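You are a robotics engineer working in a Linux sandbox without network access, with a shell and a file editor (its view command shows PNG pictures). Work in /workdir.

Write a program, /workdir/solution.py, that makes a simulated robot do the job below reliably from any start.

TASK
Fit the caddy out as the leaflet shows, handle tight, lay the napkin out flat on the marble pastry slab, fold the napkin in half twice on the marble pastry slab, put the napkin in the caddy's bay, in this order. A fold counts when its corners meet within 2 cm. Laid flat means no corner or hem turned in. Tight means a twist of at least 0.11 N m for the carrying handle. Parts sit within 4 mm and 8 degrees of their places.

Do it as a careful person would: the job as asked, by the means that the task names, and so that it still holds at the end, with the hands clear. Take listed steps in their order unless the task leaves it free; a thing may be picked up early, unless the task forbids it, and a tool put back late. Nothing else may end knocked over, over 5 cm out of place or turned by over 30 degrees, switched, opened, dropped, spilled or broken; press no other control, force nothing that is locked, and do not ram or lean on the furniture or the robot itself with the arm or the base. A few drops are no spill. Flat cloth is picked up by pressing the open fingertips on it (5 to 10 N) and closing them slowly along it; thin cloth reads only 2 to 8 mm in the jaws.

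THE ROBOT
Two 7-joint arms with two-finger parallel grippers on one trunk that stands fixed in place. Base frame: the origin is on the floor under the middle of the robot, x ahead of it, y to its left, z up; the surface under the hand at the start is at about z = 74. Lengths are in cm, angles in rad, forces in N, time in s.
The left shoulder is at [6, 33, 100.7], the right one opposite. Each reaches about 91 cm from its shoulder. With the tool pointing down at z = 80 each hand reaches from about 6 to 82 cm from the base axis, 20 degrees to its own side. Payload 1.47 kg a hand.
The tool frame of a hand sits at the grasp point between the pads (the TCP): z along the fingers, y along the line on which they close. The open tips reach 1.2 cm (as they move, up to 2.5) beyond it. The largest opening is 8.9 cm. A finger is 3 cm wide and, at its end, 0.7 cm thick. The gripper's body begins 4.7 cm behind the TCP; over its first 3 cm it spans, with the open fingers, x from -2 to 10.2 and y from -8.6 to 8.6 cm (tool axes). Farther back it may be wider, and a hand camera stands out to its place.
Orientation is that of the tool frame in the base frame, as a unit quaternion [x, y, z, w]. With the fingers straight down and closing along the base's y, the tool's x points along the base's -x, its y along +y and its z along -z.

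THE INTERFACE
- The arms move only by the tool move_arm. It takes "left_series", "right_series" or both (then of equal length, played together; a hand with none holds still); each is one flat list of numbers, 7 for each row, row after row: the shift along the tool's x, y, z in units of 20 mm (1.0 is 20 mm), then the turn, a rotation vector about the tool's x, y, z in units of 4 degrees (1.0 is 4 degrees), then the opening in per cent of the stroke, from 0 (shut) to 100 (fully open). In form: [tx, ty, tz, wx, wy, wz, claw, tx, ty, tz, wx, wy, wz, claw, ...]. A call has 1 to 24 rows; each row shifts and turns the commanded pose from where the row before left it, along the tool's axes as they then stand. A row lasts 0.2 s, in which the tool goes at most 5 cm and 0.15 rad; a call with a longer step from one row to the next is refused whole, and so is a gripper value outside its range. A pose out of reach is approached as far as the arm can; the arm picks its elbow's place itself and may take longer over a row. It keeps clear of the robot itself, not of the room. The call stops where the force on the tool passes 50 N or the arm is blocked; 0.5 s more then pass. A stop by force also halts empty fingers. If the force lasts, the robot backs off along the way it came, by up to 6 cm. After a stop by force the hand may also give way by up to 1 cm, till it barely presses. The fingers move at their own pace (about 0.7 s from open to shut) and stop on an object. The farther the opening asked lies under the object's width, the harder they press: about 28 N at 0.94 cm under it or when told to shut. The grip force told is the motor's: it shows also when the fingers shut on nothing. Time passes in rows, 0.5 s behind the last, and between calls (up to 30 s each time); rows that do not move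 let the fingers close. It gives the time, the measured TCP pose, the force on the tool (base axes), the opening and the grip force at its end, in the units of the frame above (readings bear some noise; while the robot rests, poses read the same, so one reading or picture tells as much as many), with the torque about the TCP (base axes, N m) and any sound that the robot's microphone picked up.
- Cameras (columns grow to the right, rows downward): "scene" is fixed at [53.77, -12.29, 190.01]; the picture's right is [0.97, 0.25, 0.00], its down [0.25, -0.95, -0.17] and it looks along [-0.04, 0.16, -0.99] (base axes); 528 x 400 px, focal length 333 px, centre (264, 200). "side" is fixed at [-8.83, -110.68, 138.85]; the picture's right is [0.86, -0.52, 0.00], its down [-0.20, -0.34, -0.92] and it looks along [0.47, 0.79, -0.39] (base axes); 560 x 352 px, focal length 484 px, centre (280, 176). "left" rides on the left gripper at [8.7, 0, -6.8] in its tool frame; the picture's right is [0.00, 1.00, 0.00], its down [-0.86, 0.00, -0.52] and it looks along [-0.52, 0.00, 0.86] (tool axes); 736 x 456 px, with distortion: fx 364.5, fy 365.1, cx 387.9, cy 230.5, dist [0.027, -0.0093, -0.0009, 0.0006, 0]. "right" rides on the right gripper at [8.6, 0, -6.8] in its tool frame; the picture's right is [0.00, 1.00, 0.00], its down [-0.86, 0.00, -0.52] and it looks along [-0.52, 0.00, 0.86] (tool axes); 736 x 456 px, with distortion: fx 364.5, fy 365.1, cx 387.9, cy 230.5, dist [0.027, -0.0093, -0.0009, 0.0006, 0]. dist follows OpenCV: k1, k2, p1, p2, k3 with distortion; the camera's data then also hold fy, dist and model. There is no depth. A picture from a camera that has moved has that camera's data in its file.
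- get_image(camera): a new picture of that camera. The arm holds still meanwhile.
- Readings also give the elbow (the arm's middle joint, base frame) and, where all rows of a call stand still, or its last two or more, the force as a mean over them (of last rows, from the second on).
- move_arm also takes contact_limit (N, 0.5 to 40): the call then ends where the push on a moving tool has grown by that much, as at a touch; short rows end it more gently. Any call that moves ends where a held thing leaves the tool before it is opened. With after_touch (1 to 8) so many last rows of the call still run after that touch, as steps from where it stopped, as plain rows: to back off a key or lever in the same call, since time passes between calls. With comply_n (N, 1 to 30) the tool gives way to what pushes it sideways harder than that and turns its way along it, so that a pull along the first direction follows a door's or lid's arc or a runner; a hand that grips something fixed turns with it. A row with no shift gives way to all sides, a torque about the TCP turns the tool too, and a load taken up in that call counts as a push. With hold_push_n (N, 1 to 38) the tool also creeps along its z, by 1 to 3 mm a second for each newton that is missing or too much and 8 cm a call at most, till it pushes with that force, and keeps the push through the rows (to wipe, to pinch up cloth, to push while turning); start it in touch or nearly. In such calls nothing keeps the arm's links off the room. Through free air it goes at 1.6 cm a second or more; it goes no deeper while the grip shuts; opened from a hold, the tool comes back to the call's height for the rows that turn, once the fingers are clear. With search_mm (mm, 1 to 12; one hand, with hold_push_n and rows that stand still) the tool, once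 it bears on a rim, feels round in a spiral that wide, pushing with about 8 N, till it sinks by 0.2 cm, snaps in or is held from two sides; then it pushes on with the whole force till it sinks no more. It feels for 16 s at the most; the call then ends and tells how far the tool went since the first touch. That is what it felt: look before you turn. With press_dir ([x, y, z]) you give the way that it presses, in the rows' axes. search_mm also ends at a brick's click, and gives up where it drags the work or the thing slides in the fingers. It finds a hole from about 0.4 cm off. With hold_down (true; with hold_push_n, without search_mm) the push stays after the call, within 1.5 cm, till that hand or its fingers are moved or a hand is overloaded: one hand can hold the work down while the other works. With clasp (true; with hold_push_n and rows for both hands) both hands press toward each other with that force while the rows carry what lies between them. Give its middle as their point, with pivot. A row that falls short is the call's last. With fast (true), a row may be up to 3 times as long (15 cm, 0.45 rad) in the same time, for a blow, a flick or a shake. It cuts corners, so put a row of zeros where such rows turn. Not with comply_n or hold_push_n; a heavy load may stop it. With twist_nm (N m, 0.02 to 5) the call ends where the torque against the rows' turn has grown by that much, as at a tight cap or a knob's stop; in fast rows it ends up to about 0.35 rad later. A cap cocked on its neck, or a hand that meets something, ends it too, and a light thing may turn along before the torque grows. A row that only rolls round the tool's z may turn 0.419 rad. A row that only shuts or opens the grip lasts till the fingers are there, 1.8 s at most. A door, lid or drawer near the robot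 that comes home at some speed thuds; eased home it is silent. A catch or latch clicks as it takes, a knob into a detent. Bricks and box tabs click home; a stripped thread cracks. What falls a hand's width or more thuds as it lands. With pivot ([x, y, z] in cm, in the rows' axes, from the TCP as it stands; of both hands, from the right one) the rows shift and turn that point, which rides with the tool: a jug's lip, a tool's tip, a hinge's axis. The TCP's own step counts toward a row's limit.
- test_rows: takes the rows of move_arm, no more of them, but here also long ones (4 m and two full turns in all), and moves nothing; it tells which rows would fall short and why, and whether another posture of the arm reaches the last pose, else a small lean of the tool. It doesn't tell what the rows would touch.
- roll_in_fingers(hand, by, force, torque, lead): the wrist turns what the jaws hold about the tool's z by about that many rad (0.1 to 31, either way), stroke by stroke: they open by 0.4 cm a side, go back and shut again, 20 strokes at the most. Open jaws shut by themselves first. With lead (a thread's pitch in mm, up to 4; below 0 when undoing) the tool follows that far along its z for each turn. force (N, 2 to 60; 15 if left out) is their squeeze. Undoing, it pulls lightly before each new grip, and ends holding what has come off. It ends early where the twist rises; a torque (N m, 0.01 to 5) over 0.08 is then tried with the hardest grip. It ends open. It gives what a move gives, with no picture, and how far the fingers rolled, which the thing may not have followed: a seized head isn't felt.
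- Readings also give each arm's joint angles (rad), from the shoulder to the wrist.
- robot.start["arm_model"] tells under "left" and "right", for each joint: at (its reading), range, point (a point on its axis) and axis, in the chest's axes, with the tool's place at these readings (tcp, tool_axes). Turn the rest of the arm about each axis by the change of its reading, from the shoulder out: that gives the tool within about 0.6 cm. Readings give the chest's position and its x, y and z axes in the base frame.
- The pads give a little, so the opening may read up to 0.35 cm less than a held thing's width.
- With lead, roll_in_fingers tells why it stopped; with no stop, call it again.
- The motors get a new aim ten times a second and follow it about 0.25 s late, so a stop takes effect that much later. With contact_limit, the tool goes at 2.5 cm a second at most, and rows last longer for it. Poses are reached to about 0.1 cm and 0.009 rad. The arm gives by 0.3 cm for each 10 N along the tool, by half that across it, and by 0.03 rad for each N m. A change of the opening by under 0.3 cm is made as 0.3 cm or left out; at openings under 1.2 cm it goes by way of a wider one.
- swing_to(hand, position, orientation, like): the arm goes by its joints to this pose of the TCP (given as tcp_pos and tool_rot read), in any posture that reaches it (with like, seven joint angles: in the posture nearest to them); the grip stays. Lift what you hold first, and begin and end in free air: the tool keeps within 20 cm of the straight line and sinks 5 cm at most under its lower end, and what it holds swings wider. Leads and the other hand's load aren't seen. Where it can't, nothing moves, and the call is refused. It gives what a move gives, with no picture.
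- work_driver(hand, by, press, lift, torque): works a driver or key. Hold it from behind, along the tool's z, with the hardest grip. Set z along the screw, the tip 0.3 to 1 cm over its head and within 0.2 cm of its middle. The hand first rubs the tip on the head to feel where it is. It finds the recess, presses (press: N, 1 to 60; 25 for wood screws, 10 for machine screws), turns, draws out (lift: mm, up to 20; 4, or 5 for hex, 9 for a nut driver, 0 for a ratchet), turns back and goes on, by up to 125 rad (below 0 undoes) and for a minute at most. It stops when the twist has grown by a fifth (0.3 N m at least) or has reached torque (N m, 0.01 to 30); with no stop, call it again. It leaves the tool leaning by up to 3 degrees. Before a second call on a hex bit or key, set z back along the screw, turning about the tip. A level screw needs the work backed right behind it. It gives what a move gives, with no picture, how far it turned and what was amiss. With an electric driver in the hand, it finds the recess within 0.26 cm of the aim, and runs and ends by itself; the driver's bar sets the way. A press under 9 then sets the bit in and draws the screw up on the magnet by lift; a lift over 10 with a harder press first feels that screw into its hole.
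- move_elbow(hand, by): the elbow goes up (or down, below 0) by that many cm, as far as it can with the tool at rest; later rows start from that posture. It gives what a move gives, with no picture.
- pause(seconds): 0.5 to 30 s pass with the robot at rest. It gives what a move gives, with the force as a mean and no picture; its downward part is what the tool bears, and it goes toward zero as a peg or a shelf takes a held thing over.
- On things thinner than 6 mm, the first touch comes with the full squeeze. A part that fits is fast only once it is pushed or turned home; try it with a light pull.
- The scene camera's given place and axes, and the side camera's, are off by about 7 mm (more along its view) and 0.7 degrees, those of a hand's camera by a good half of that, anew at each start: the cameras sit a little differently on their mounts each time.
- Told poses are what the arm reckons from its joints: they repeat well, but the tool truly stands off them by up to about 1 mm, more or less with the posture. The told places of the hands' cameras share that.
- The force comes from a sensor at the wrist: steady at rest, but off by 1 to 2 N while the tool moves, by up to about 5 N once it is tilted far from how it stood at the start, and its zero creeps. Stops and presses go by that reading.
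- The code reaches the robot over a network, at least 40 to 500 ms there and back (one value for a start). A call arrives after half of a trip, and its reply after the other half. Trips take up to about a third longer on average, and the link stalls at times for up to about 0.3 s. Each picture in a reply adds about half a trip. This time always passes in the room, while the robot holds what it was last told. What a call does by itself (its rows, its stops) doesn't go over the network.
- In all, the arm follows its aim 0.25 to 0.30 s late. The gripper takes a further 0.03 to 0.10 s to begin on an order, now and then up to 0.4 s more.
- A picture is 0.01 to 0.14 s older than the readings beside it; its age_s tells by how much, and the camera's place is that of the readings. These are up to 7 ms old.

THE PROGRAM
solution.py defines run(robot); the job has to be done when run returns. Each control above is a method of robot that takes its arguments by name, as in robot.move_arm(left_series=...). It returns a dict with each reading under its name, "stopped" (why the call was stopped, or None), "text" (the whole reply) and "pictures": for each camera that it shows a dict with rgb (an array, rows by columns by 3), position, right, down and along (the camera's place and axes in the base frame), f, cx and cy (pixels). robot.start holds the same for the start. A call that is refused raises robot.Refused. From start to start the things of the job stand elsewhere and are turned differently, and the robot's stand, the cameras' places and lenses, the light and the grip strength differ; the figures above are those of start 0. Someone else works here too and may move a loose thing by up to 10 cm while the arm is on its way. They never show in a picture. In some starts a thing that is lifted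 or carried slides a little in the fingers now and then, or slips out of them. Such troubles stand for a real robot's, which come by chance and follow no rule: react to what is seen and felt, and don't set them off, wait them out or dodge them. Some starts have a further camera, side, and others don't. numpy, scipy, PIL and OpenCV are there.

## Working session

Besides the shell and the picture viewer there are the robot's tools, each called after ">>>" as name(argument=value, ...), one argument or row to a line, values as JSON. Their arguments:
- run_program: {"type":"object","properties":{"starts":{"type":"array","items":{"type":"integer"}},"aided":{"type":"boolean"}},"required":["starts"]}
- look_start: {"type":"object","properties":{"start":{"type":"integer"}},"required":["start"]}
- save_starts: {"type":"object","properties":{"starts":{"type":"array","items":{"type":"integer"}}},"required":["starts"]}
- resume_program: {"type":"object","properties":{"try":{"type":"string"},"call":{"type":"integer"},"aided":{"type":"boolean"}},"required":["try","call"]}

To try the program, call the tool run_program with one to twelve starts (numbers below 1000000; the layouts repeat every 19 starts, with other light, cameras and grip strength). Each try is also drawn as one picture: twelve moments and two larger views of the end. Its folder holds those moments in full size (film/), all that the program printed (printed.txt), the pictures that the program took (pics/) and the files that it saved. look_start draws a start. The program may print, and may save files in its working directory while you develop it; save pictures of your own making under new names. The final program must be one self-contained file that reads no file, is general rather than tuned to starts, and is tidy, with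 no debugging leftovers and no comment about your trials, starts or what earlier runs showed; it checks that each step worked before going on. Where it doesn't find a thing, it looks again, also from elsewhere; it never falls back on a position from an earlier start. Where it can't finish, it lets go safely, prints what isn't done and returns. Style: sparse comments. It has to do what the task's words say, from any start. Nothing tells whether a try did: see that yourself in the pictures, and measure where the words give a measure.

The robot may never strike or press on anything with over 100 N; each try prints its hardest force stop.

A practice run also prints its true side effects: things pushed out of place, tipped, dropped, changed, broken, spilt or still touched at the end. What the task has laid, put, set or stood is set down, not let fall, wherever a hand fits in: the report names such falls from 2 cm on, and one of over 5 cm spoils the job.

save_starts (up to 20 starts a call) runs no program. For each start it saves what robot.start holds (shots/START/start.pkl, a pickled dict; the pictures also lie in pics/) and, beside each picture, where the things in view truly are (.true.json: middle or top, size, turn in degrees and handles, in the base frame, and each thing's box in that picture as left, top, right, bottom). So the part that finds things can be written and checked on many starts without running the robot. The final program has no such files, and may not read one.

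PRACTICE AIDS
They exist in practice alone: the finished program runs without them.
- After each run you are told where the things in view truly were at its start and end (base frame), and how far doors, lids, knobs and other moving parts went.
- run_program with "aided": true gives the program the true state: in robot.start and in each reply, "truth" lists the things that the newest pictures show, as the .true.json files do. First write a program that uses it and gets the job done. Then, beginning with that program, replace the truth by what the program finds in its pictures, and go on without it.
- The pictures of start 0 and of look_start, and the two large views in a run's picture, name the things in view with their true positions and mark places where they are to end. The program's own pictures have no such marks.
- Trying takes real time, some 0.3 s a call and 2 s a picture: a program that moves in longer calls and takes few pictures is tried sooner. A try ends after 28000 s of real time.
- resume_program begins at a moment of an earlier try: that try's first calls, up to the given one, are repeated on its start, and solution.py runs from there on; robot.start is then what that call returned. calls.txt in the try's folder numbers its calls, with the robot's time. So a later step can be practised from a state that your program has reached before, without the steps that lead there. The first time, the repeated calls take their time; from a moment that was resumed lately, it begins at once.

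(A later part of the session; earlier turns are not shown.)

```bash
cd /workdir && cat src/core.py src/room.py
```

```text
"""Fits out the table caddy, then lays out, folds and stows the napkin."""
import copy
import itertools
import math
from contextlib import suppress
from functools import cached_property

import cv2
import numpy as np
from scipy import ndimage
from scipy.optimize import least_squares
from scipy.spatial.transform import Rotation

HANDS = ("left", "right")
OTHER = {"left": "right", "right": "left"}
UP = np.array([0.0, 0.0, 1.0])
STROKE = 8.9
TIP, FINGER = 2.45, 1.5
CAMERA = np.array([8.7, 0, -6.8])


class Failed(Exception):
    """A step that cannot be done."""


class Halted(Exception):
    """A move that ended before its goal."""


class Slipped(Halted):
    """A move that ended because a held thing left the fingers."""


class Short(Halted):
    """A move that ended where an arm could reach no farther."""


# ---------------------------------------------------------------- geometry

def unit(v):
    v = np.asarray(v, float)
    return v / (np.linalg.norm(v, axis=-1, keepdims=True) + 1e-12)


def norm(v):
    return float(np.linalg.norm(v))


def wrap(angle):
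    return (angle + np.pi) % (2 * np.pi) - np.pi


def ray(angle):
    return np.array([math.cos(angle), math.sin(angle)])


def bearing(v):
    return math.atan2(v[1], v[0])


def across(v):
    return np.array([-v[1], v[0]])


def at(xy, z):
    xy = np.asarray(xy, float)[..., :2]
    return np.concatenate([xy, np.broadcast_to(z, xy.shape[:-1])[..., None]], -1)


def ramp(value, zero, one):
    return np.clip((value - zero) / (one - zero), 0, 1)


def turn(rotvec):
    return Rotation.from_rotvec(rotvec).as_matrix()


def rotvec(matrix):
    return Rotation.from_matrix(matrix).as_rotvec()


def swing(start, end):
    """The rotation vector of the shortest turn from one direction to another."""
    normal = np.cross(start, end)
    return unit(normal) * math.atan2(norm(normal), np.dot(start, end))


def tool(heading, lean=0.0, toward=None):
    """Tool axes with the camera's side at `heading` and the fingers leaning toward `toward`."""
    c, s = ray(heading)
    toward = heading if toward is None else toward
    tilt = np.stack([lean * np.sin(toward), -lean * np.cos(toward), 0 * lean], -1)
    return turn(tilt) @ np.array([[c, s, 0], [s, -c, 0], [0, 0, -1.0]])


def split(axes):
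    """Tool axes as (swing away from straight down, heading)."""
    tilt = swing(-UP, axes[:, 2])
    return tilt, bearing(turn(-tilt) @ axes[:, 0])


def aimed(eye, target, heading):
    """The pose at which the hand's camera stands at `eye` and has `target` in the clear part of its picture."""
    axes = tool(heading)
    axes = turn(swing(axes @ (-0.36, 0, 0.93), target - eye)) @ axes
    return eye - axes @ CAMERA, axes


def tip_length(width):
    return float(np.interp(width, [0, 1.7, 3.5, 5.3, 7.1, 8.9], [2.45, 2.52, 2.44, 2.25, 1.83, 1.22]))


def lattice(*axes):
    return np.stack(np.meshgrid(*axes, indexing="ij"), -1).reshape(-1, len(axes)).astype(float)


class Rect:
    def __init__(self, centre, angle, size=(0, 0)):
        self.centre, self.angle, self.size = np.asarray(centre, float)[:2], angle, np.asarray(size, float)
        self.axes = np.array([ray(angle), across(ray(angle))])

    def local(self, xy):
        return (np.asarray(xy, float)[..., :2] - self.centre) @ self.axes.T

    def world(self, local):
        return self.centre + np.asarray(local, float)[..., :2] @ self.axes

    def margin(self, xy):
        """How far inside the rectangle; below zero outside."""
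        return (self.size / 2 - abs(self.local(xy))).min(-1)

    def corners(self):
        return self.world(np.array([(-1, -1), (1, -1), (1, 1), (-1, 1)]) * self.size / 2)


# ---------------------------------------------------------------- pictures

def pixel_values(image, pixels):
    flat = pixels.astype(np.float32).reshape(-1, 2)
    values = cv2.remap(image, np.resize(flat, (len(flat) // 512 + 1, 512, 2)), None, cv2.INTER_LINEAR)
    return values.reshape((-1,) + image.shape[2:])[:len(flat)].reshape(pixels.shape[:-1] + image.shape[2:])


class View:
    """A picture with the place of its camera."""

    def __init__(self, picture, hand=None, pose=None, width=None, mount=None, white=None):
        self.rgb = np.asarray(picture["rgb"])
        self.hand, self.pose, self.width, self.white = hand, pose, width, white
        axes = np.array([picture["right"], picture["down"], picture["along"]], float).T
        self.told = (np.array(picture["position"], float), Rotation.from_matrix(axes).as_matrix())
        self.focal = np.array([picture["f"], picture.get("fy", picture["f"])], float)
        self.centre = np.array([picture["cx"], picture["cy"]], float) - 0.5
        self.dist = np.array(picture.get("dist", np.zeros(5)), float)
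        self.correct(np.zeros(6) if mount is None else mount)
        self.clear = np.ones(self.rgb.shape[:2], np.float32)
        if pose is not None:
            half, tip = width / 2, tip_length(width) + 0.3
            for side in (-1, 1):
                corners = [(x, side * y, z) for x in (-1.8, 1.8)
                           for y, z in ((half - 0.2, tip), (half + 1.2, tip), (half - 0.2, -4.7),
                                        (half + 2.4, tip - 4.2), (half + 4.4, -4.7))]
                self.hide(pose[0] + np.array(corners) @ pose[1].T)

    def correct(self, mount):
        origin, axes = self.told
        self.origin, self.axes = origin + axes @ mount[:3], axes @ turn(mount[3:])
        return self

    def hide(self, points):
        cv2.fillConvexPoly(self.clear, cv2.convexHull(self.project(points).round().astype(np.int32)), 0)

    def without(self, hulls):
        """The same picture with these bodies masked."""
        view = copy.copy(self)
        view.clear = self.clear.copy()
        for points in hulls:
            if ((points - self.origin) @ self.axes[:, 2]).min() > 1:
                view.hide(points)
        return view

    def _distort(self, x, y):
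        k1, k2, p1, p2, k3 = self.dist
        x, y = np.clip(x, -9, 9), np.clip(y, -9, 9)
        r2 = np.minimum(x * x + y * y, 2.5)
        gain = 1 + r2 * (k1 + r2 * (k2 + r2 * k3))
        return (x * gain + 2 * p1 * x * y + p2 * (r2 + 2 * x * x),
                y * gain + p1 * (r2 + 2 * y * y) + 2 * p2 * x * y)

    def project(self, points):
        local = (np.asarray(points, float) - self.origin) @ self.axes
        depth = np.maximum(local[..., 2], 1e-3)
        x, y = self._distort(local[..., 0] / depth, local[..., 1] / depth)
        return np.stack([x, y], -1) * self.focal + self.centre

    def sample(self, image, points):
        return pixel_values(image, self.project(points))

    def sees(self, points):
        return self.sample(self.clear, points) > 0.99

    @cached_property
    def soft(self):
        return cv2.GaussianBlur(self.rgb.astype(np.float32), (0, 0), 0.8) + 4

    @cached_property
    def paints(self):
        """How much each pixel looks like each of the things' surfaces, from 0 to 1."""
        red, light, blue = np.moveaxis(np.log(self.soft / np.float32(self.white)), -1, 0)
        red, blue = red - light, blue - light
        walnut = ramp(red + 0.6 * blue, 0.09, 0.16) * ramp(light, -0.45, -0.7)
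        return {"silver": ramp(blue, -0.2, -0.08) * ramp(red, 0.14, 0.07) * ramp(light, -1.3, -0.9),
                "cream": ramp(light, -0.95, -0.65) * ramp(blue, -0.48, -0.33),
                "black": ramp(light, -0.85, -1.25) * (1 - walnut * ramp(blue, -0.35, -0.25)),
                "green": ramp(red + 0.38 * blue, -0.04, -0.12) * ramp(red, 0.17, 0.1),
                "yellow": ramp(blue, -0.42, -0.62) * ramp(red, 0.07, 0.13) * ramp(red + 0.4 * blue, 0.05, 0.0),
                "walnut": walnut, "dark": ramp(light, -0.6, -1.0)}


class Grid:
    """A level map: rows run along x, columns along y."""

    def __init__(self, centre, half, step, z):
        self.step, self.z = step, z
        self.corner = np.asarray(centre[:2], float) - half
        self.shape = tuple(int(round(n)) + 1 for n in 2 * np.broadcast_to(half, 2) / step)
        self.xy = self.place(np.moveaxis(np.indices(self.shape), 0, -1))
        self.points = at(self.xy, z)

    def place(self, cells):
        return self.corner + np.asarray(cells, float) * self.step

    def cell(self, xy):
        return (np.asarray(xy, float)[..., :2] - self.corner) / self.step

    def read(self, image, xy):
        return pixel_values(image.astype(np.float32), self.cell(xy)[..., ::-1])


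def fit_edges(views, curves, spread, reaches=(6, 3.5, 2.5)):
    """Shifts a model onto the edges in the pictures; gives the shift and the share of edges found in place.

    curves(view, shift) gives the edge points in sight as a function of the shift, and their directions.
    Each picture may also be off by about a pixel as a whole.
    """
    count, spread = len(spread), np.array(spread, float)
    x = np.zeros(count + 2 * len(views))
    for reach in reaches:
        steps, slopes, gaps, weights, total = np.arange(-reach, reach + 0.1, 0.5), [], [], [], 0
        for index, view in enumerate(views):
            points, ways = curves(view, x[:count] * spread)
            pixels = view.project(points(x[:count] * spread))
            normals = unit(view.project(points(x[:count] * spread) + 0.01 * ways) - pixels)[:, ::-1] * (-1, 1)
            slope, own = np.zeros((len(pixels), len(x))), slice(count + 2 * index, count + 2 * index + 2)
            for i, nudge in enumerate(0.01 * np.eye(count)):
                slope[:, i] = 100 * ((view.project(points((x[:count] + nudge) * spread)) - pixels) * normals).sum(1)
            slope[:, own] = 0.6 * normals
            probes = (pixels + 0.6 * x[own])[:, None] + steps[:, None] * normals[:, None]
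            ahead, behind = (pixel_values(view.soft, probes + side * normals[:, None]) for side in (1, -1))
            change = (ahead - behind) / (ahead + behind + 1).mean(1, keepdims=True)
            change = 2 * np.linalg.norm(2 * change - change[..., 1:2] * (1.6, 1.3, 1.6), axis=-1)
            peak = np.argmax(change * np.exp(-0.7 * (steps / reach) ** 2), 1)
            strength = change[np.arange(len(peak)), peak]
            near = np.maximum(change - 0.7 * strength[:, None], 0) * (abs(steps - steps[peak, None]) < 2.1) + 1e-9
            seen = pixel_values(view.clear, probes).min(1) > 0.99
            slopes.append(slope)
            gaps.append(near @ steps / near.sum(1) + slope @ x)
            weights.append(seen * ramp(strength, 0.05, 0.14))
            total += seen.sum()
        slopes, gaps, weights = map(np.concatenate, (slopes, gaps, weights))
        for _ in range(8):
            misfit = slopes @ x - gaps
            trust = 0.5 * weights / (1 + (misfit / (0.25 * reach)) ** 2)
            x = np.linalg.solve(slopes.T * trust @ slopes + np.eye(len(x)), slopes.T * trust @ gaps)
    return x[:count] * spread, float(weights @ ramp(abs(misfit), 1.6, 0.8) / max(total, 20))


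# ---------------------------------------------------------------- robot

class Rig:
    """The two arms and their cameras, addressed by poses in the base frame."""

    def __init__(self, robot):
        self.robot, self.state = robot, robot.start
        self.grip = dict.fromkeys(HANDS, 100.0)
        self.mount, self.white = {}, {}
        chest = np.array(robot.start["chest position"], float)
        model = robot.start["arm_model"]
        self.shoulder = {hand: chest + model[hand]["point"][0] for hand in HANDS}
        self.sense = {hand: -np.sign(np.dot(model[hand]["axis"][6], model[hand]["tool_axes"][2]))
                      for hand in HANDS}
        self.home = {hand: [*model[hand]["at"][:6], 0.0] for hand in HANDS}
        self.table = 74.0

    def pose(self, hand):
        return (np.array(self.state[hand + "_tcp_pos"], float),
                Rotation.from_quat(self.state[hand + "_tool_rot"]).as_matrix())

    def width(self, hand):
        return float(self.state[hand + "_gripper_width"])

    def force(self, hand):
        return np.array(self.state.get(hand + "_mean force", self.state[hand + "_ft_force"]), float)

    def outward(self, hand, point):
        return bearing(np.asarray(point)[:2] - self.shoulder[hand][:2])

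    def wrist(self, hand):
        """How far the camera's side is turned from pointing away from the shoulder."""
        position, axes = self.pose(hand)
        joint = self.sense[hand] * self.state[hand + "_joint angles"][6]
        return joint + wrap(split(axes)[1] - self.outward(hand, position) - joint)

    def slack(self, hand, position, axes):
        """How much farther the arm could stretch, or fold, at this pose."""
        arm = position - 24.7 * axes[..., 2] - self.shoulder[hand]
        along = (arm * axes[..., 2]).sum(-1)
        stretch = np.hypot(along, np.sqrt((arm * arm).sum(-1) - along ** 2) - 7.6)
        return np.min([64.4 - stretch, np.linalg.norm(arm[..., :2], axis=-1) - 20.0, position[..., 0] - 21.0], axis=0)

    def in_reach(self, hand, position, axes):
        """The nearest pose toward or away from the shoulder that the arm reaches."""
        shifts = np.arange(-40, 40, 0.5)
        positions = position + np.outer(shifts, at(ray(self.outward(hand, position)), 0))
        return positions[np.argmax(np.minimum(self.slack(hand, positions, axes), 0.6) - 0.01 * abs(shifts))], axes

    def call(self, name, **arguments):
        try:
            self.state = getattr(self.robot, name)(**arguments)
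        except self.robot.Refused as refusal:
            raise Halted(str(refusal)) from refusal
        return self.state["stopped"]

    def look(self, camera):
        hand = ()
        if camera in HANDS:
            self.call("pause", seconds=0.5)
            hand = camera, self.pose(camera), self.width(camera), self.mount.get(camera)
        return View(self.picture(camera), *hand, white=self.white.get(camera))

    def picture(self, camera):
        return self.robot.get_image(camera=camera)["pictures"][camera]

    def leg(self, hand, start, end, wrist, step):
        """The poses between two poses, turning the way that the wrist can."""
        (p0, r0), (p1, r1) = start, end
        (swing0, heading0), (swing1, heading1) = split(r0), split(r1)
        spin = wrap(heading1 - heading0)
        after = wrist + spin - wrap(self.outward(hand, p1) - self.outward(hand, p0))
        if abs(after) > max(np.pi, abs(wrist)) and abs(spin) > 0.15:
            spin, after = spin - math.copysign(2 * np.pi, after), after - math.copysign(2 * np.pi, after)
        tilt = norm(swing1 - swing0)
        turning = math.hypot(spin, tilt) + 0.3 * min(abs(spin), tilt)
        count = max(norm(p1 - p0) / step, turning / 0.145, 1)

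        def pose_at(t):
            return p0 + t * (p1 - p0), turn(swing0 + t * (swing1 - swing0)) @ tool(heading0 + t * spin)

        return math.ceil(count - 1e-6), pose_at, after

    def trace(self, stations, step=4.5):
        """Each hand's (position, axes, grip) row by row, through stations that give hands such a triple.

        None keeps a value; a station may also give its own "step" and a least number of "rows".
        """
        hands = [hand for hand in HANDS if any(hand in station for station in stations)]
        trace = {hand: [(*self.pose(hand), self.grip[hand])] for hand in hands}
        wrist = {hand: self.wrist(hand) for hand in hands}
        for station in stations:
            legs = {}
            for hand in hands:
                given = tuple(station.get(hand, ())) + (None,) * 3
                position, axes, grip = (old if new is None else new for old, new in zip(trace[hand][-1], given))
                rows, pose_at, wrist[hand] = self.leg(hand, trace[hand][-1][:2], (position, axes), wrist[hand],
                                                      station.get("step", step))
                legs[hand] = rows, pose_at, float(np.clip(grip, 0, 100))
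            count = max(max(rows for rows, _, _ in legs.values()), station.get("rows", 1))
            for hand, (_, pose_at, grip) in legs.items():
                trace[hand] += [(*pose_at((i + 1) / count), grip) for i in range(count)]
        return trace

    def play(self, rows, **options):
        """Runs rows for one hand or both; tells whether they ended at a touch that was asked for."""
        total = len(next(iter(rows.values())))
        size = math.ceil(total / math.ceil(total / 24))
        for first in range(0, total, size):
            parts = {hand: part[first:first + size] for hand, part in rows.items()}
            self.grip.update({hand: part[-1][6] for hand, part in parts.items()})
            stopped = self.call("move_arm", **options, **{hand + "_series": [float(v) for row in part for v in row]
                                                          for hand, part in parts.items()})
            if stopped and "left the tool" in stopped:
                raise Slipped(stopped)
            if stopped and ("passed its limit" in stopped or "blocked" in stopped):
                raise Halted(stopped)
            if stopped or "out of reach" in self.state["text"]:
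                return bool(stopped)
        return False

    @staticmethod
    def rows(trace):
        return [[*(r0.T @ (p1 - p0) / 2), *(np.degrees(rotvec(r0.T @ r1)) / 4), grip]
                for (p0, r0, _), (p1, r1, grip) in zip(trace, trace[1:])]

    def possible(self, stations):
        """Asks the robot whether its arms could follow the stations."""
        series = {}
        for hand, trace in self.trace(stations).items():
            picks = np.unique(np.linspace(0, len(trace) - 1, 25).round().astype(int))
            series[hand + "_series"] = np.ravel(self.rows([trace[i] for i in picks])).tolist()
        try:
            return "fall short" not in self.robot.test_rows(**series)["text"]
        except self.robot.Refused:
            return True

    def move(self, stations, step=4.5, **options):
        traces = self.trace(stations, step)
        touched = self.play({hand: self.rows(trace) for hand, trace in traces.items()}, **options)
        if not options and any(norm(self.pose(hand)[0] - trace[-1][0]) > 1.5 for hand, trace in traces.items()):
            raise Short("a pose is out of reach")
        return touched

    def go(self, hand, *stops, step=4.5, **options):
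        return self.move([{hand: stop} for stop in stops], step, **options)

    def above(self, hand, height, grip=None):
        """The hand's pose, raised if it is lower than this over the table."""
        position, axes = self.pose(hand)
        return *self.in_reach(hand, at(position, max(position[2], self.table + height)), axes), grip

    def over(self, hand, spot, height, offset=(0, 0)):
        """The pose for a picture of a spot on the table."""
        eye = at(np.add(spot[:2], offset), self.table + height)
        return self.in_reach(hand, *aimed(eye, at(spot, self.table), self.outward(hand, spot)))

    def parked(self, hand):
        side = np.sign(self.shoulder[hand][1])
        return at(self.shoulder[hand][:2] + [34, 10 * side], self.table + 34), tool(0.3 * side, 0.25)
# ---------------------------------------------------------------- room for the hands

# The hand behind its fingers as spheres (x, y, z, radius) in the tool's axes.
BODY = np.array([(0, 0, -6.7, 2.0), (0, 3.3, -6.7, 2.0), (0, -3.3, -6.7, 2.0), (0, 6.5, -6.8, 2.2),
                 (0, -6.5, -6.8, 2.2), (4.2, 0, -7.0, 2.3), (8.0, 1.6, -7.1, 2.5), (8.0, -1.6, -7.1, 2.5),
                 (6, 0, -12, 3.0), (0, 0, -12, 4.4), (0, 0, -18, 5.2), (0, 0, -25, 5.5)])
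FOREARM, UPPER_ARM, LINKS = 35.1, 29.8, np.linspace(0, 1, 5)
ARM_RADII = np.concatenate([BODY[:, 3], np.full(len(LINKS), 6.0)])
WRIST_RANGE = 2.85
AMPLE = 3.0


def finger_shape(width):
    y, tip = width / 2, tip_length(width)
    one = np.array([(x, y + 0.38, tip - 0.4, 0.42) for x in (-1.1, 0, 1.1)]
                   + [(x, y + 0.6, tip - 1.7, 0.62) for x in (-0.9, 0.9)]
                   + [(x, y + 1.1, tip - 3.4, 1.1) for x in (-0.5, 0.5)] + [(0, y + 2.0, -3.4, 1.9)])
    return np.concatenate([one, one * (1, -1, 1, 1)])


SOLID_HAND = np.concatenate([finger_shape(width) for width in (STROKE, 6, 3, 0)])


class Room:
    """Boxes with rounded sides that the hands keep clear of, and ways between them."""

    def __init__(self, rig):
        self.rig, self.boxes = rig, {}
        self.brink = Rect((0, -999), -np.pi / 2)

    def add(self, name, rect, top, radius=0.0):
        self.boxes[name] = rect, top, radius

    def distance(self, points, skip=()):
        nearest = np.full(points.shape[:-1], 99.0)
        for name, (rect, top, radius) in self.boxes.items():
            if name not in skip:
                beside = np.linalg.norm(np.maximum(abs(rect.local(points)) - rect.size / 2, 0), axis=-1)
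                nearest = np.minimum(nearest, np.hypot(np.maximum(beside - radius, 0), np.maximum(points[..., 2] - top, 0)))
        return nearest

    def arm(self, hand, positions, axes):
        body = positions[:, None] + BODY[:, :3] @ axes.transpose(0, 2, 1)
        back = self.rig.shoulder[hand] - body[:, -1]
        wrist = body[:, -1] + 7.6 * unit(back - axes[..., 2] * (back * axes[..., 2]).sum(1, keepdims=True))
        span = np.linalg.norm(self.rig.shoulder[hand] - wrist, axis=1, keepdims=True)
        way, along = (self.rig.shoulder[hand] - wrist) / span, (span ** 2 + FOREARM ** 2 - UPPER_ARM ** 2) / (2 * span)
        forearm = along * way + np.sqrt(np.maximum(FOREARM ** 2 - along ** 2, 0)) * unit(UP - way * way[:, 2:])
        return np.concatenate([body, wrist[:, None] + LINKS[:, None] * forearm[:, None]], 1)

    def margins(self, hand, positions, axes, front, skip=(), floor=None):
        """The least room left in each pose by the arm and by the spheres at its front."""
        arm, ahead = self.arm(hand, positions, axes), positions[:, None] + front[:, :3] @ axes.transpose(0, 2, 1)
        beside, above = self.brink.local(arm)[..., 0], arm[..., 2] - max(self.rig.table, floor or 0)
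        room = [4 * self.rig.slack(hand, positions, axes),
                (self.distance(np.concatenate([arm, ahead], 1), skip) - np.append(ARM_RADII, front[:, 3])).min(1),
                (np.hypot(np.maximum(beside, 0), np.maximum(above, 0)) - ARM_RADII).min(1)]
        if floor:
            room.append((ahead[..., 2] - front[:, 3]).min(1) - floor + 0.4)
        return np.min(room, axis=0)

    def travel(self, hand, goal, front, floor, skip=(), grip=None, wanted=2.0):
        """Takes a hand to a pose by the lowest way that leaves the wanted room."""
        rig = self.rig
        start, ways = rig.pose(hand), []
        other = self.arm(OTHER[hand], *(part[None] for part in rig.pose(OTHER[hand])))[0]
        lowest = min((p + front[:, :3] @ axes.T)[:, 2].min() - p[2] for p, axes in (start, goal)) - front[:, 3].min()
        pose_at = rig.leg(hand, start, goal, rig.wrist(hand), 1)[1]
        aside = at(across(unit((goal[0] - start[0])[:2])), 0)
        options = lattice((0, 1.5, 3, 5, 8, 12, 17, 26), (0, -6, 6, -12, 12), (0.5, 1, 0))
        for lift, detour, turned in sorted(options, key=lambda option: abs(option) @ (1, 0.15, 0)):
            first, last = (rig.in_reach(hand, at(p, max(p[2], floor + 0.7 - lowest + lift)), axes) for p, axes in (start, goal))
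            middle = rig.in_reach(hand, (first[0] + last[0]) / 2 + detour * aside, pose_at(turned)[1])
            way = [first, (*middle, grip), last, goal]
            trace = rig.trace([{hand: stop} for stop in way], 1.5)[hand]
            positions, axes = (np.array(column) for column in list(zip(*trace))[:2])
            level = np.linalg.norm(positions[:, None, :2] - [start[0][:2], goal[0][:2]], axis=-1).min(1) > 1.0
            level |= np.array([min(norm(r - start[1]), norm(r - goal[1])) > 0.2 for r in axes])
            apart = np.linalg.norm(self.arm(hand, positions, axes)[:, :, None] - other, axis=-1) - ARM_RADII[:, None] - ARM_RADII
            margin = np.minimum(self.margins(hand, positions, axes, front, skip), apart.min((1, 2)))[level].min(initial=AMPLE)
            ways.append((margin - 0.002 * len(ways), way))
            if margin > wanted:
                break
        rig.go(hand, *max(ways, key=lambda way: way[0])[1])

    def reach(self, hand, goal, grip=None):
        self.travel(hand, goal, SOLID_HAND, self.rig.table + 9, grip=grip)

    def park(self, hand):
        """Takes a hand out of the way, after the other one if that blocks it."""
        rig, other = self.rig, OTHER[hand]
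        if norm(rig.pose(hand)[0] - rig.parked(hand)[0]) < 1:
            return
        for mover in (hand, other, hand):
            with suppress(Halted):
                self.reach(mover, rig.parked(mover), 100)
                if mover == hand:
                    return
        self.unwind(hand)

    def unwind(self, hand):
        """Parks a hand by the arm's joints, in the posture that the arm began with."""
        rig, (position, axes) = self.rig, self.rig.parked(hand)
        with suppress(Halted):
            rig.go(hand, rig.above(hand, 34))
        rig.call("swing_to", hand=hand, position=position.tolist(), like=rig.home[hand],
                 orientation=Rotation.from_matrix(axes).as_quat().tolist())

    def view(self, hand, spot, height, offset):
        try:
            self.reach(hand, self.rig.over(hand, spot, height, offset), 100)
        except Halted:
            self.park(hand)
            self.reach(hand, self.rig.over(hand, spot, height, offset), 100)
        return self.rig.look(hand)

    def postures(self, grips, leans, front, stiffness):
        """For hands given as (fingertips, heading, wrist) the best of their (lean, toward): score and axes."""
        options = []
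        for hand, (tips, heading, wrist) in grips.items():
            choices = np.array(leans(hand, tips, heading))
            axes = tool(heading, choices[:, 0], choices[:, 1])
            positions = tips - TIP * axes[..., 2]
            margin = np.minimum(self.margins(hand, positions, axes, front), min(AMPLE, 10 * (WRIST_RANGE - abs(wrist))))
            options.append((margin, choices[:, 0] ** 2 - choices[:, 0].min() ** 2, axes, self.arm(hand, positions, axes)))
        score, cost = options[0][:2]
        if len(options) == 2:
            (margin0, cost0, _, arm0), (margin1, cost1, _, arm1) = options
            apart = np.linalg.norm(arm0[:, None, :, None] - arm1[None, :, None], axis=-1)
            apart = (apart - ARM_RADII[:, None] - ARM_RADII).min((2, 3))
            score, cost = np.minimum(np.minimum.outer(margin0, margin1), apart - 1.0), np.add.outer(cost0, cost1)
        score = np.minimum(score, score / (1 + stiffness * cost))
        best = np.unravel_index(np.argmax(score - 2 * cost), score.shape)
        return float(score[best]), {hand: option[2][i] for hand, option, i in zip(grips, options, best)}


def calibrate(rig, hand, spot):
    """Finds how a camera sits on its mount, with bare marble behind the fingers."""
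    for heading in rig.outward(hand, spot) + np.array([0.0, 0.5]):
        views = []
        for height in (21, 14):
            position = at(spot + 0.25 * height * ray(heading), rig.table + height)
            rig.go(hand, (*rig.in_reach(hand, position, tool(heading, 0.4)), 100))
            views.append(rig.look(hand))
        rig.mount[hand] = fit_mount(views)
        if rig.mount[hand] is not None:
            return


def survey(rig, room):
    """Finds the slab, the leaflet and the table's height, and calibrates the cameras on the way."""
    for shift in ((0, 0), (10, 0), (0, 12), (0, -12)):
        spots = {hand: rig.shoulder[hand][:2] * (1, 0.75) + (43, 0) + shift for hand in HANDS}
        rig.move([{hand: rig.above(hand, 34, 100) for hand in HANDS},
                  {hand: rig.over(hand, spots[hand], 52, (-10, 0)) for hand in HANDS}])
        views = [rig.look(camera) for camera in ("left", "right", "scene")]
        slab, bare = find_slab(views, rig.table)
        if slab:
            break
    else:
        raise Failed("the marble slab was not found")
    rig.move([{hand: rig.over(hand, spots[hand] * (1, 0.6) + (27, 10), 44, (-36, spots[hand][1] / 2)) for hand in HANDS}])
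    views += [rig.look(hand) for hand in HANDS]
    rig.move([{hand: rig.parked(hand) for hand in HANDS}])
    for hand in HANDS:
        calibrate(rig, hand, bare)
        if hand == "right":
            rig.go(hand, (at(bare, rig.table + 5), tool(rig.outward(hand, bare))))
            if rig.go(hand, (at(bare, rig.table - 1), None), step=0.4, contact_limit=2):
                rig.call("pause", seconds=0.5)
                rig.table = rig.pose(hand)[0][2] - tip_length(rig.width(hand)) + 0.03 * rig.force(hand)[2]
        rig.go(hand, rig.above(hand, 16), rig.parked(hand))
    for view in views:
        view.correct(np.zeros(6) if rig.mount.get(view.hand) is None else rig.mount[view.hand])
    slab = refine_slab([view for view in views if view.hand], slab, rig.table)
    for view in views:
        white = marble_white(view, slab, rig.table)
        view.white = rig.white.setdefault(view.hand or "scene", np.array([215.0, 205, 190]) if white is None else white)
    room.brink = Rect(slab.world((0, -SLAB[1] / 2 - RIM)), slab.angle - np.pi / 2)
    leaflet = find_leaflet(views, slab, rig.table)
    log(rig, 'survey', slab.centre, slab.angle, rig.table, 'leaf', leaflet and (leaflet.centre, np.degrees(leaflet.angle)), find_leaflet.info, rig.mount, rig.white)
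    if leaflet is None:
        raise Failed("the leaflet was not found")
    for level in range(1, 5):
        room.add(f"leaflet {level}", Rect(leaflet.centre, leaflet.angle, (LEAFLET[0] * (1.25 - level / 4), LEAFLET[1])),
                 rig.table + LEAFLET_HEIGHT * level / 4, 0.3)
    return slab, views
```

```bash
cd /workdir && sed -n 1,380p src/cloth_do.py
```

```text
# ---------------------------------------------------------------- handling the napkin

LOOSE = 25.0
INSET = 2.2
RIDGE_LEANS = np.linspace(-0.36, 0.36, 7)
PINNING = -0.02
JUT, GAP, FACE = 2.35, 0.5, 1.2
BITE = 3.4
WIDEST = 28.5


class Hold:
    """A way to set fingers down across an edge of the napkin, of one hand or of two that stand `span` apart.

    The inner finger stands `bite` inside the edge when the jaws are `width` open; pinned, it stays there as they move.
    The frame lies between the shut fingertips, with x outward. The cloth is drawn along x (sense 1) or against it
    (sense -1, which turns it over). A tilt lowers the outer finger. A chord is stretched once it hangs.
    """

    def __init__(self, kind, edge, out, bite=BITE, width=4.0, pinned=True, tilt=0.022, span=0.0, sense=1, tilts=()):
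        self.kind, self.depth = kind, bite - (not pinned) * width / 2
        self.frame = Rect(edge - self.depth * out, bearing(out))
        self.points = np.array([(0, span / 2), (0, -span / 2)] if span else [(0, 0)], float)
        self.width, self.pinned, self.span, self.sense = width, pinned, span, sense
        self.tilts, self.by_faces = dict(enumerate((tilt, *tilts))), bool(tilts)
        self.stretch = max(WIDEST / span, 1) if kind == "chord" else 1
        self.tag = bite, width, pinned, tilt

    def spreading(self, outline, needs):
        """Notes the outline that the lay should give, and the pairs of places that the next step will need."""
        self.outline = np.multiply(outline, (self.sense, 1.0))
        self.needs = [np.multiply(pairs, (self.sense, 1.0)) for pairs in needs]
        self.hang = abs(self.outline[:, 0]).max()
        return self

    def like(self, other):
        return (self.kind == other.kind and norm(self.frame.centre - other.frame.centre) < 4
                and abs(wrap(self.frame.angle - other.frame.angle)) < 0.4)


def sheet(front, aside=0.0):
    return Rect((front - SIDE / 2, aside), 0, (SIDE, SIDE)).corners()


def whole(hold, front):
    """A hold that leaves the whole napkin open, with its leading hem at `front`."""
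    a, b, c, d = Rect((front - SIDE / 2, 0), 0, [SIDE - 7] * 2).corners()
    return hold.spreading(sheet(front), [[(a, b), (c, d)], [(b, c), (d, a)]])


def by_tip(place, out, sense):
    depth = 4.2
    end = depth - SIDE * math.sqrt(2)
    return Hold("tip", place, out, depth + 2.3, 4.6, False, 0.004, sense=sense).spreading(
        [(depth, 0), (end + 17, 16), (end, 0), (end + 17, -16)],
        [[[(end + 3, 0), (end + 13, 10 * side)] for side in (-1, 1)]])


def by_chord(first, second, centre, sense):
    middle, out = (first + second) / 2, across(unit(first - second))
    out *= math.copysign(1, out @ (middle - centre))
    return whole(Hold("chord", middle + 2.3 * out, out, 4.6, 4.6, False, 0.004, norm(first - second), sense), 2.8)


def by_hem(hem, sense, inset=INSET, **pinch):
    span = min(hem.length, SIDE) - 2 * inset
    hold = Hold("hem" if hem.length > SIDE - 3.5 else "part", hem.ends.mean(0), -hem.inward, span=span, sense=sense, **pinch)
    front = hold.depth - 0.4
    if hold.kind == "hem":
        return whole(hold, front)
    side = 1 if hem.corner[1] > hem.corner[0] else -1
    near = side * (span / 2 + inset)
    return hold.spreading(sheet(front, near - side * SIDE / 2), [[[(front - INSET, near), (front - SIDE + INSET, near)]]])


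def by_faces(kind, brink, edge, length, sense, tilts):
    """A hold on the part of the folded napkin that juts out over the brink, `length` from the given edge."""
    end = edge.ends.mean(0) + length * edge.inward
    return Hold(kind, end, edge.inward, brink.local(end)[0] - GAP, 5.5, -math.cos(FACE), FACE, sense=sense, tilts=tilts)


def facing(cloth, way):
    """The edge from which the cloth stretches in that way."""
    return max(cloth.edges, key=lambda edge: edge.inward @ way)


def by_stroke(place, out, bite, beyond, span=0.0):
    return [(-short, Hold("stroke", place, out, bite, min(bite + beyond, 8.4) - short, tilt=PINNING, span=span))
            for short in (0, 1, 2)]


def ways_to_spread(cloth):
    """Holds that may open the napkin further, each with its worth."""
    tips = cloth.tips()[:5]
    for sense in (1, -1):
        for hem in cloth.hems:
            if hem.length > 13:
                worth = 20 + 5 * sum(hem.corner) if hem.length > SIDE - 3.5 else 0.55 * hem.length - 1 + 3 * sum(hem.corner)
                yield worth, by_hem(hem, sense)
        for likeness, place, out in tips:
            yield 5 * likeness + 0.3 * (norm(place - cloth.centre) - 20), by_tip(place, out, sense)
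        for pair in itertools.combinations(tips, 2):
            first, second = (place - 3.8 * out for _, place, out in pair)
            if 12 < norm(first - second) < 38:
                worth = 6 + 5 * (pair[0][0] + pair[1][0]) - 5 * ramp(norm(first - second), 24, 30)
                yield worth, by_chord(first, second, cloth.centre, sense)


def ways_to_turn(cloth, flip):
    """Holds that lay the nearly open napkin anew, by a hem with few dents."""
    dents = np.array([depth for depth, _, _ in cloth.dents] * 2)
    for index, edge in enumerate(cloth.edges):
        for sense in (1, -1):
            gaps = np.linalg.norm(cloth.outline[:, None] - np.linspace(*edge.ends, 7)[1:-1], axis=-1).min(0)
            yield (26 + 5 * sense * (-1 if flip else 1) - 0.75 * dents[3 * index:3 * index + 4].sum() - 2 * gaps.max(),
                   by_hem(edge, sense))


def narrowed(station, by):
    first, second = (position for position, _ in station.values())
    return {hand: (position + side * by / 2 * unit(second - first), axes)
            for side, (hand, (position, axes)) in zip((1, -1), station.items())}


class Napkin:
    """Lays the napkin out, folds it twice and stows it; a look after each move tells how far it has come.

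    A path is a list of (frame of the hold, height of the fingertips, key); the hands' leans are chosen at whole keys.
    """

    def __init__(self, rig, room, slab, fitter):
        self.rig, self.room, self.slab, self.fitter = rig, room, slab, fitter
        self.table = Rect(slab.centre + (4, 4), slab.angle, slab.size + 8)
        self.centre, self.spines = slab.centre + (10, 0), []
        self.idle, self.widest, self.dented, self.held = 0, 0.0, np.inf, np.zeros(2)
        self.chance, self.eases, self.barred = np.random.default_rng(int(1000 * rig.table)), {}, []
        self.under, self.doubt, self.checked, self.undone = [], 0.0, False, 0

    @property
    def caddy(self):
        return self.fitter.caddy

    @property
    def bay(self):
        return Rect(self.caddy.world(BAY_CENTRE), self.caddy.angle, BAY)

    def floor(self, xy):
        return self.rig.table + (CADDY_TOP - BAY_DEPTH) * (self.caddy.margin(xy) > 0)

    def look(self):
        rig, slab = self.rig, self.slab
        height = 42 if self.spines else 52
        for spot in (self.centre, slab.centre, self.bay.centre, slab.centre + (20, 0), slab.centre + (20, 30)):
            hand, other = HANDS[::1 if spot[1] > 8 else -1]
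            self.room.park(other)
            views, aim, cloth = [], spot, None
            while len(views) < 3 and (cloth is None or len(cloth.cut)):
                out = ray(rig.outward(hand, aim))
                views.append(self.room.view(hand, aim + 4 * out, height, -4 * out))
                try:
                    cloth = Cloth(views, spot, self.floor(spot) + 0.2 + 0.25 * len(self.spines), slab)
                except Failed:
                    break
                spot = self.centre = cloth.centre
                aim = (spot + cloth.cut.mean(0)) / 2 if len(cloth.cut) else spot
            if hand == "left":
                self.room.park(hand)
            if cloth:
                return cloth
        raise Failed("the napkin was not found")

    # -------- planning

    def grips(self, hold, hands, frame, z, key):
        """Fingertips, heading and wrist angle of each hand when the hold stands at `frame`."""
        grips = {}
        for hand, (point, side) in hands.items():
            before, tips = hold.frame.world(point), at(frame.world(point * (hold.stretch if key > 0.99 else 1)), z)
            start, spin = hold.frame.angle + side, wrap(frame.angle - hold.frame.angle)
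            outward = self.rig.outward(hand, before)
            wrist = wrap(start - outward) + spin - wrap(self.rig.outward(hand, tips) - outward)
            grips[hand] = tips, start + spin, wrist
        return grips

    def posture(self, hold, hands, frame, z, key=0):
        """The room left and the hands' axes. On the table the fingers lean only along the edge."""
        height = z - self.floor(frame.centre)
        down, out = height < 0.1, ray(frame.angle)

        def leans(hand, tips, heading):
            away, ways = ray(self.rig.outward(hand, tips)), np.outer(RIDGE_LEANS, ray(heading))
            if hold.by_faces and (down or hold.kind == "fold"):
                ways = np.zeros((1, 2))
            elif not down:
                ways = np.concatenate([ways, np.outer(np.linspace(0.1, 0.2 + 0.07 * min(height, 15), 6), away)])
            # Under load the arm sags so that the finger nearer to its shoulder bears more.
            ways = ways - (hold.tilts.get(key, 0) + down * 0.007 * out @ away) * out
            return np.stack([np.linalg.norm(ways, axis=1), np.arctan2(ways[:, 1], ways[:, 0])], 1)

        frame = Rect(frame.centre + down * hold.pinned * hold.width / 2 * out, frame.angle)
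        return self.room.postures(self.grips(hold, hands, frame, z, key), leans, finger_shape(hold.width if down else 1.5),
                                  5.0 if height < 5 else 0.5)

    def shares(self, hold):
        """The ways to share out a hold among the hands as (room left, hands), best first."""
        ways = [dict(zip(hands, zip(hold.points, sides))) for hands in itertools.permutations(HANDS[::-1], len(hold.points))
                for sides in itertools.product((np.pi / 2, -np.pi / 2), repeat=len(hands))]
        ways = [(self.posture(hold, hands, hold.frame, self.floor(hold.frame.centre))[0], hands) for hands in ways]
        return sorted(ways, key=lambda way: -way[0])

    def ease(self, first, second):
        """How well the hands can take hold at two places."""
        key = frozenset(map(tuple, np.round([first, second])))
        if key not in self.eases:
            hold = Hold("", (first + second) / 2, across(unit(first - second)), 2, 4, False, 0, span=norm(first - second))
            self.eases[key] = self.shares(hold)[0][0] - 2.5 * unit(first - second)[0] ** 2
        return self.eases[key]

    def goals(self, hold):
        """Frames at which a hold may end so that the napkin lies well, each with its merit."""
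        exact, drawn = hold.kind in ("hem", "slide"), hold.kind != "slide"
        area, least, ample = (self.slab, 2.5, 3.0) if exact else (self.table, 0.0, 3.5)
        middle, back = hold.outline.mean(0), np.array([-hold.sense * drawn, 0])
        rim = np.concatenate(np.linspace(hold.outline, np.roll(hold.outline, 1, 0), 4, False))
        passed = np.concatenate([rim, rim + 2.5 * back])
        places = self.slab.centre + lattice(*[np.arange(-14.5, 14.6, 1.0)] * 2)
        for angle in self.slab.angle + np.radians(np.arange(0, 360, 90 if exact else 15)):
            turned, spin = Rect((0, 0), angle), abs(wrap(angle - hold.frame.angle))
            if spin > (1.9 if drawn else 0.8):
                continue
            centres = places - turned.world(middle)
            swept = at(centres[:, None] + turned.world(passed), self.rig.table)
            room = np.min([area.margin(centres[:, None] + turned.world(hold.outline)).min(1) - least,
                           self.table.margin(centres[:, None] + turned.world(hold.points * hold.stretch + (hold.hang + 5) * back)).min(1) - 3.5,
                           self.room.distance(swept).min(1) - 0.1, -self.caddy.margin(swept).max(1) - 1.5], 0)
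            merit = (np.sqrt(np.clip(room, 0, ample)) - 0.2 * spin
                     - 0.1 * np.linalg.norm(places - self.rig.shoulder["left"][:2], axis=1))
            merit[room < 0] = -np.inf
            for _ in range(10 if exact else 4):
                best = np.argmax(merit)
                if merit[best] > -np.inf:
                    goal = Rect(centres[best], angle)
                    ease = max(min(self.ease(*goal.world(pair)) for pair in pairs) for pairs in hold.needs)
                    yield 6 + merit[best] + max(ease, -5), goal
                merit[np.linalg.norm(places - places[best], axis=1) < (1.8 if exact else 3.0)] = -np.inf

    def lays(self, hold):
        """Paths that hang the napkin up and draw it out on the slab."""
        return [(merit, self.drawn_out(hold, goal)) for merit, goal in self.goals(hold)]

    def hung_up(self, hold, frame, height):
        """The path that takes the hold to a height over the table at `frame`."""
        source = self.floor(hold.frame.centre)
        over = source > self.rig.table
        shift, spin = frame.centre - hold.frame.centre, wrap(frame.angle - hold.frame.angle)
        return [(Rect(hold.frame.centre + ramp(t, 0.4 * over, 1) * shift, hold.frame.angle + ramp(t, 0.33, 1) * spin),
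                 source + (self.rig.table + height + 4 * over - source) * ramp(t, 0, 0.6 - 0.2 * over), t)
                for t in np.linspace(0, 1, 11)[1:]]

    def along(self, goal, points):
        """A path from (distance ahead of the goal, height, key)."""
        return [(Rect(goal.world((ahead, 0)), goal.angle), self.rig.table + height, key) for ahead, height, key in points]

    def drawn_out(self, hold, goal):
        run, top = hold.hang + 5, hold.hang + 2
        slope = np.array([(0, 3.2), (3, 4.2), (hold.hang - 4, hold.hang - 3), (run, top)]).T
        points = [(-hold.sense * left, np.interp(left, *slope), 2 - left / run)
                  for left in np.linspace(run, 0, math.ceil(run / 3) + 1)[1:]]
        return self.hung_up(hold, Rect(goal.world((-hold.sense * run, 0)), goal.angle), top) + self.along(goal, points)

    def halvings(self, hold):
        """Paths that hang the napkin up, lay its lower half down turned over, and bring the held half back over it."""
        length, radius = SIDE - hold.depth, SIDE / 2 - hold.depth
        points = [(-1, length - 0.5, 1.2), (-5.5, length - 3, 1.4), (-12, length - 9.5, 1.6), (-18.5, length - 16, 1.8),
                  (-22.5, length - 17, 2), (-SIDE / 2, 0.93 * radius, 2.6)]
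        points += [(0.93 * radius * math.cos(angle) - SIDE / 2, 0.93 * radius * math.sin(angle), key)
                   for angle, key in ((1.25, 3), (0.95, 3.3), (0.65, 3.6))]
        points = [(ahead + hold.depth, height, key) for ahead, height, key in points]
        points += [(-0.8, 3.8, 3.8), (0, 2.5, 4)]
        for angle, place in itertools.product(self.slab.angle + np.array([0, np.pi]),
                                              self.slab.world(lattice(np.arange(-10, 11, 4), (-2, 0, 2)))):
            spin, goal = abs(wrap(angle - hold.frame.angle)), Rect(place + (SIDE / 4 - hold.depth) * ray(angle), angle)
            swept = at(goal.world(lattice(hold.depth + np.linspace(-18, 3, 6), np.linspace(-17.5, 17.5, 8))), self.rig.table)
            room = min(self.slab.margin(swept).min(), self.room.distance(swept).min() - 0.1, -self.caddy.margin(swept).max() - 1.5)
            if spin < 1.9 and room > 0:
                hanging = Rect(goal.world((hold.depth + 3.5, 0)), angle)
                yield (math.sqrt(min(room, 4)) - 0.2 * spin - 0.08 * abs(place[0] - 47) + 0.05 * place[1],
                       self.hung_up(hold, hanging, length + 2) + self.along(goal, points))

    def arc(self, hold, edge, short):
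        """The path that carries the held edge over and lays it on the given one."""
        shift = edge.ends.mean(0) + (hold.depth + short) * edge.inward - hold.frame.centre
        path, spin = [], wrap(bearing(edge.inward) - hold.frame.angle)
        for t in np.arange(1, 13) / 12:
            height = (14.5 - 0.7 * hold.depth) * (0.7 * (1 - abs(2 * t - 1)) + 0.3 * abs(math.sin(np.pi * t)) ** 0.7)
            height = height if t <= 0.5 else (1.8 if hold.by_faces else 2.5) + 0.82 * height
            path.append((Rect(hold.frame.centre + t * shift, hold.frame.angle + t * spin), self.rig.table + height, 4 * t))
        return [(0, path)]

    def into_bay(self, hold):
        """Paths that let the hanging packet trail over the caddy's side wall and down into the bay."""
        source, floor = self.floor(hold.frame.centre), self.floor(self.bay.centre)
        lift = [(Rect(hold.frame.world((-back, 0)), hold.frame.angle), source + height, key)
                for back, height, key in ((2, 7, 1), (7, 13, 1.4), (11, 16, 1.7))]
        for bearing_, cruise in itertools.product(self.bay.angle + np.array([0, np.pi]), (23, 33)):
            way, angle = ray(bearing_), bearing_ + np.pi * (hold.sense < 0)
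            start, spin = lift[-1][0].centre, wrap(angle - hold.frame.angle)
            end = self.bay.centre - 16 * way
            flight = [(Rect(start + t * (end - start), hold.frame.angle + t * spin), self.rig.table + cruise, 2 + t)
                      for t in np.linspace(0, 1, 9)]
            lowest = np.array([at(frame.world([(0, -8), (0, 0), (0, 8)]), z - 16) for frame, z, _ in flight])
            descent = [(Rect(self.bay.centre + (ahead + 1.6 - hold.depth) * way, angle), floor + height, key) for ahead, height, key in
                       ((-16, 17, 4), (-13, 15.2, 4.3), (-8, 13.5, 4.6), (-3, 11.3, 5), (2, 7.6, 5.5), (6.5, 2.5, 6))]
            if self.room.distance(lowest).min() > 2.0:
                yield -0.1 * (cruise - 23) - 0.3 * abs(spin), lift + flight + descent

    def route(self, hold, hands, path, least):
        """The room left on a path, and the hands' poses along it from the pinch on."""
        path = [(hold.frame, self.floor(hold.frame.centre), 0)] + path
        postures = []
        for frame, z, key in [point for point in path if abs(point[2] - round(point[2])) < 1e-6][::-1]:
            postures.insert(0, self.posture(hold, hands, frame, z, round(key)))
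            if postures[0][0] <= least:
                return least, None
        stations, score = [{} for _ in path], min(posture[0] for posture in postures)
        for hand in hands:
            swings = np.array([split(posture[1][hand])[0] for posture in postures])
            for station, (frame, z, key) in zip(stations, path):
                tips, heading, _ = self.grips(hold, hands, frame, z, key)[hand]
                axes = turn([np.interp(key, range(len(swings)), column) for column in swings.T]) @ tool(heading)
                station[hand] = tips - TIP * axes[:, 2], axes
            positions, axes = (np.array(column) for column in zip(*[station[hand] for station in stations]))
            score = min(score, self.room.margins(hand, positions, axes, finger_shape(0)).min() + 0.5)
        return score, stations

    def leaving(self, station, way, ahead, up, grip):
        return {hand: (*self.rig.in_reach(hand, position + at(ahead * way, up), axes), grip)
                for hand, (position, axes, *_) in station.items()}

    def doable(self, stations, way):
        rig = self.rig
        order = sorted(HANDS[::-1], key=lambda hand: hand in stations[0])
        before = [{hand: rig.in_reach(hand, stations[0][hand][0] + 9 * UP, stations[0][hand][1])
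                   if hand in stations[0] else rig.parked(hand)} for hand in order]
        after = [self.leaving(stations[-1], way, 3, 4, None), {"left": rig.parked("left")}]
        return rig.possible(before + stations + after)

    def choose(self, options, paths, test=True):
        """The best of the (worth, hold) options that can be done, as (merit, hold, path, stations)."""
        best = (-np.inf,)
        for worth, hold in sorted(options, key=lambda option: -option[0]):
            if worth + 3 * AMPLE + 2 < best[0] or any(hold.like(other) for other in self.barred):
                continue
            shares = self.shares(hold)
            for merit, path in sorted(paths(hold) if shares[0][0] > 0 else [], key=lambda option: -option[0]):
                for bound, hands in shares:
                    least = max((best[0] + 0.1 - worth - merit) / 2, 0)
                    score, stations = self.route(hold, hands, path, least) if bound > least else (least, None)
                    if score > least and (not test or self.doable(stations, hold.sense * ray(path[-1][0].angle))):
                        best = worth + merit + 2 * score, hold, path, stations
        return best

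    # -------- moving

    def opened(self, hold, station, width):
        """The poses and grips that set the fingertips on the surface, `width` apart."""
        poses = {}
        for hand, (position, axes) in station.items():
            tips = position + TIP * axes[:, 2] + at(hold.pinned * width / 2 * ray(hold.frame.angle), FINGER * abs(axes[2, 0]))
            poses[hand] = tips - tip_length(width) * axes[:, 2], axes, percent(width)
        return poses

    def approach(self, goals):
        """Takes two hands that are nearly there together, else one after the other."""
        rig = self.rig
        if len(goals) == 2 and all(norm(rig.pose(hand)[0] - position) < 15 and norm(rig.pose(hand)[1] - axes) < 0.8
                                   for hand, (position, axes, _) in goals.items()):
            return rig.move([goals])
        for hand in HANDS:
            if hand not in goals or hand == "left" and len(goals) == 2:
```

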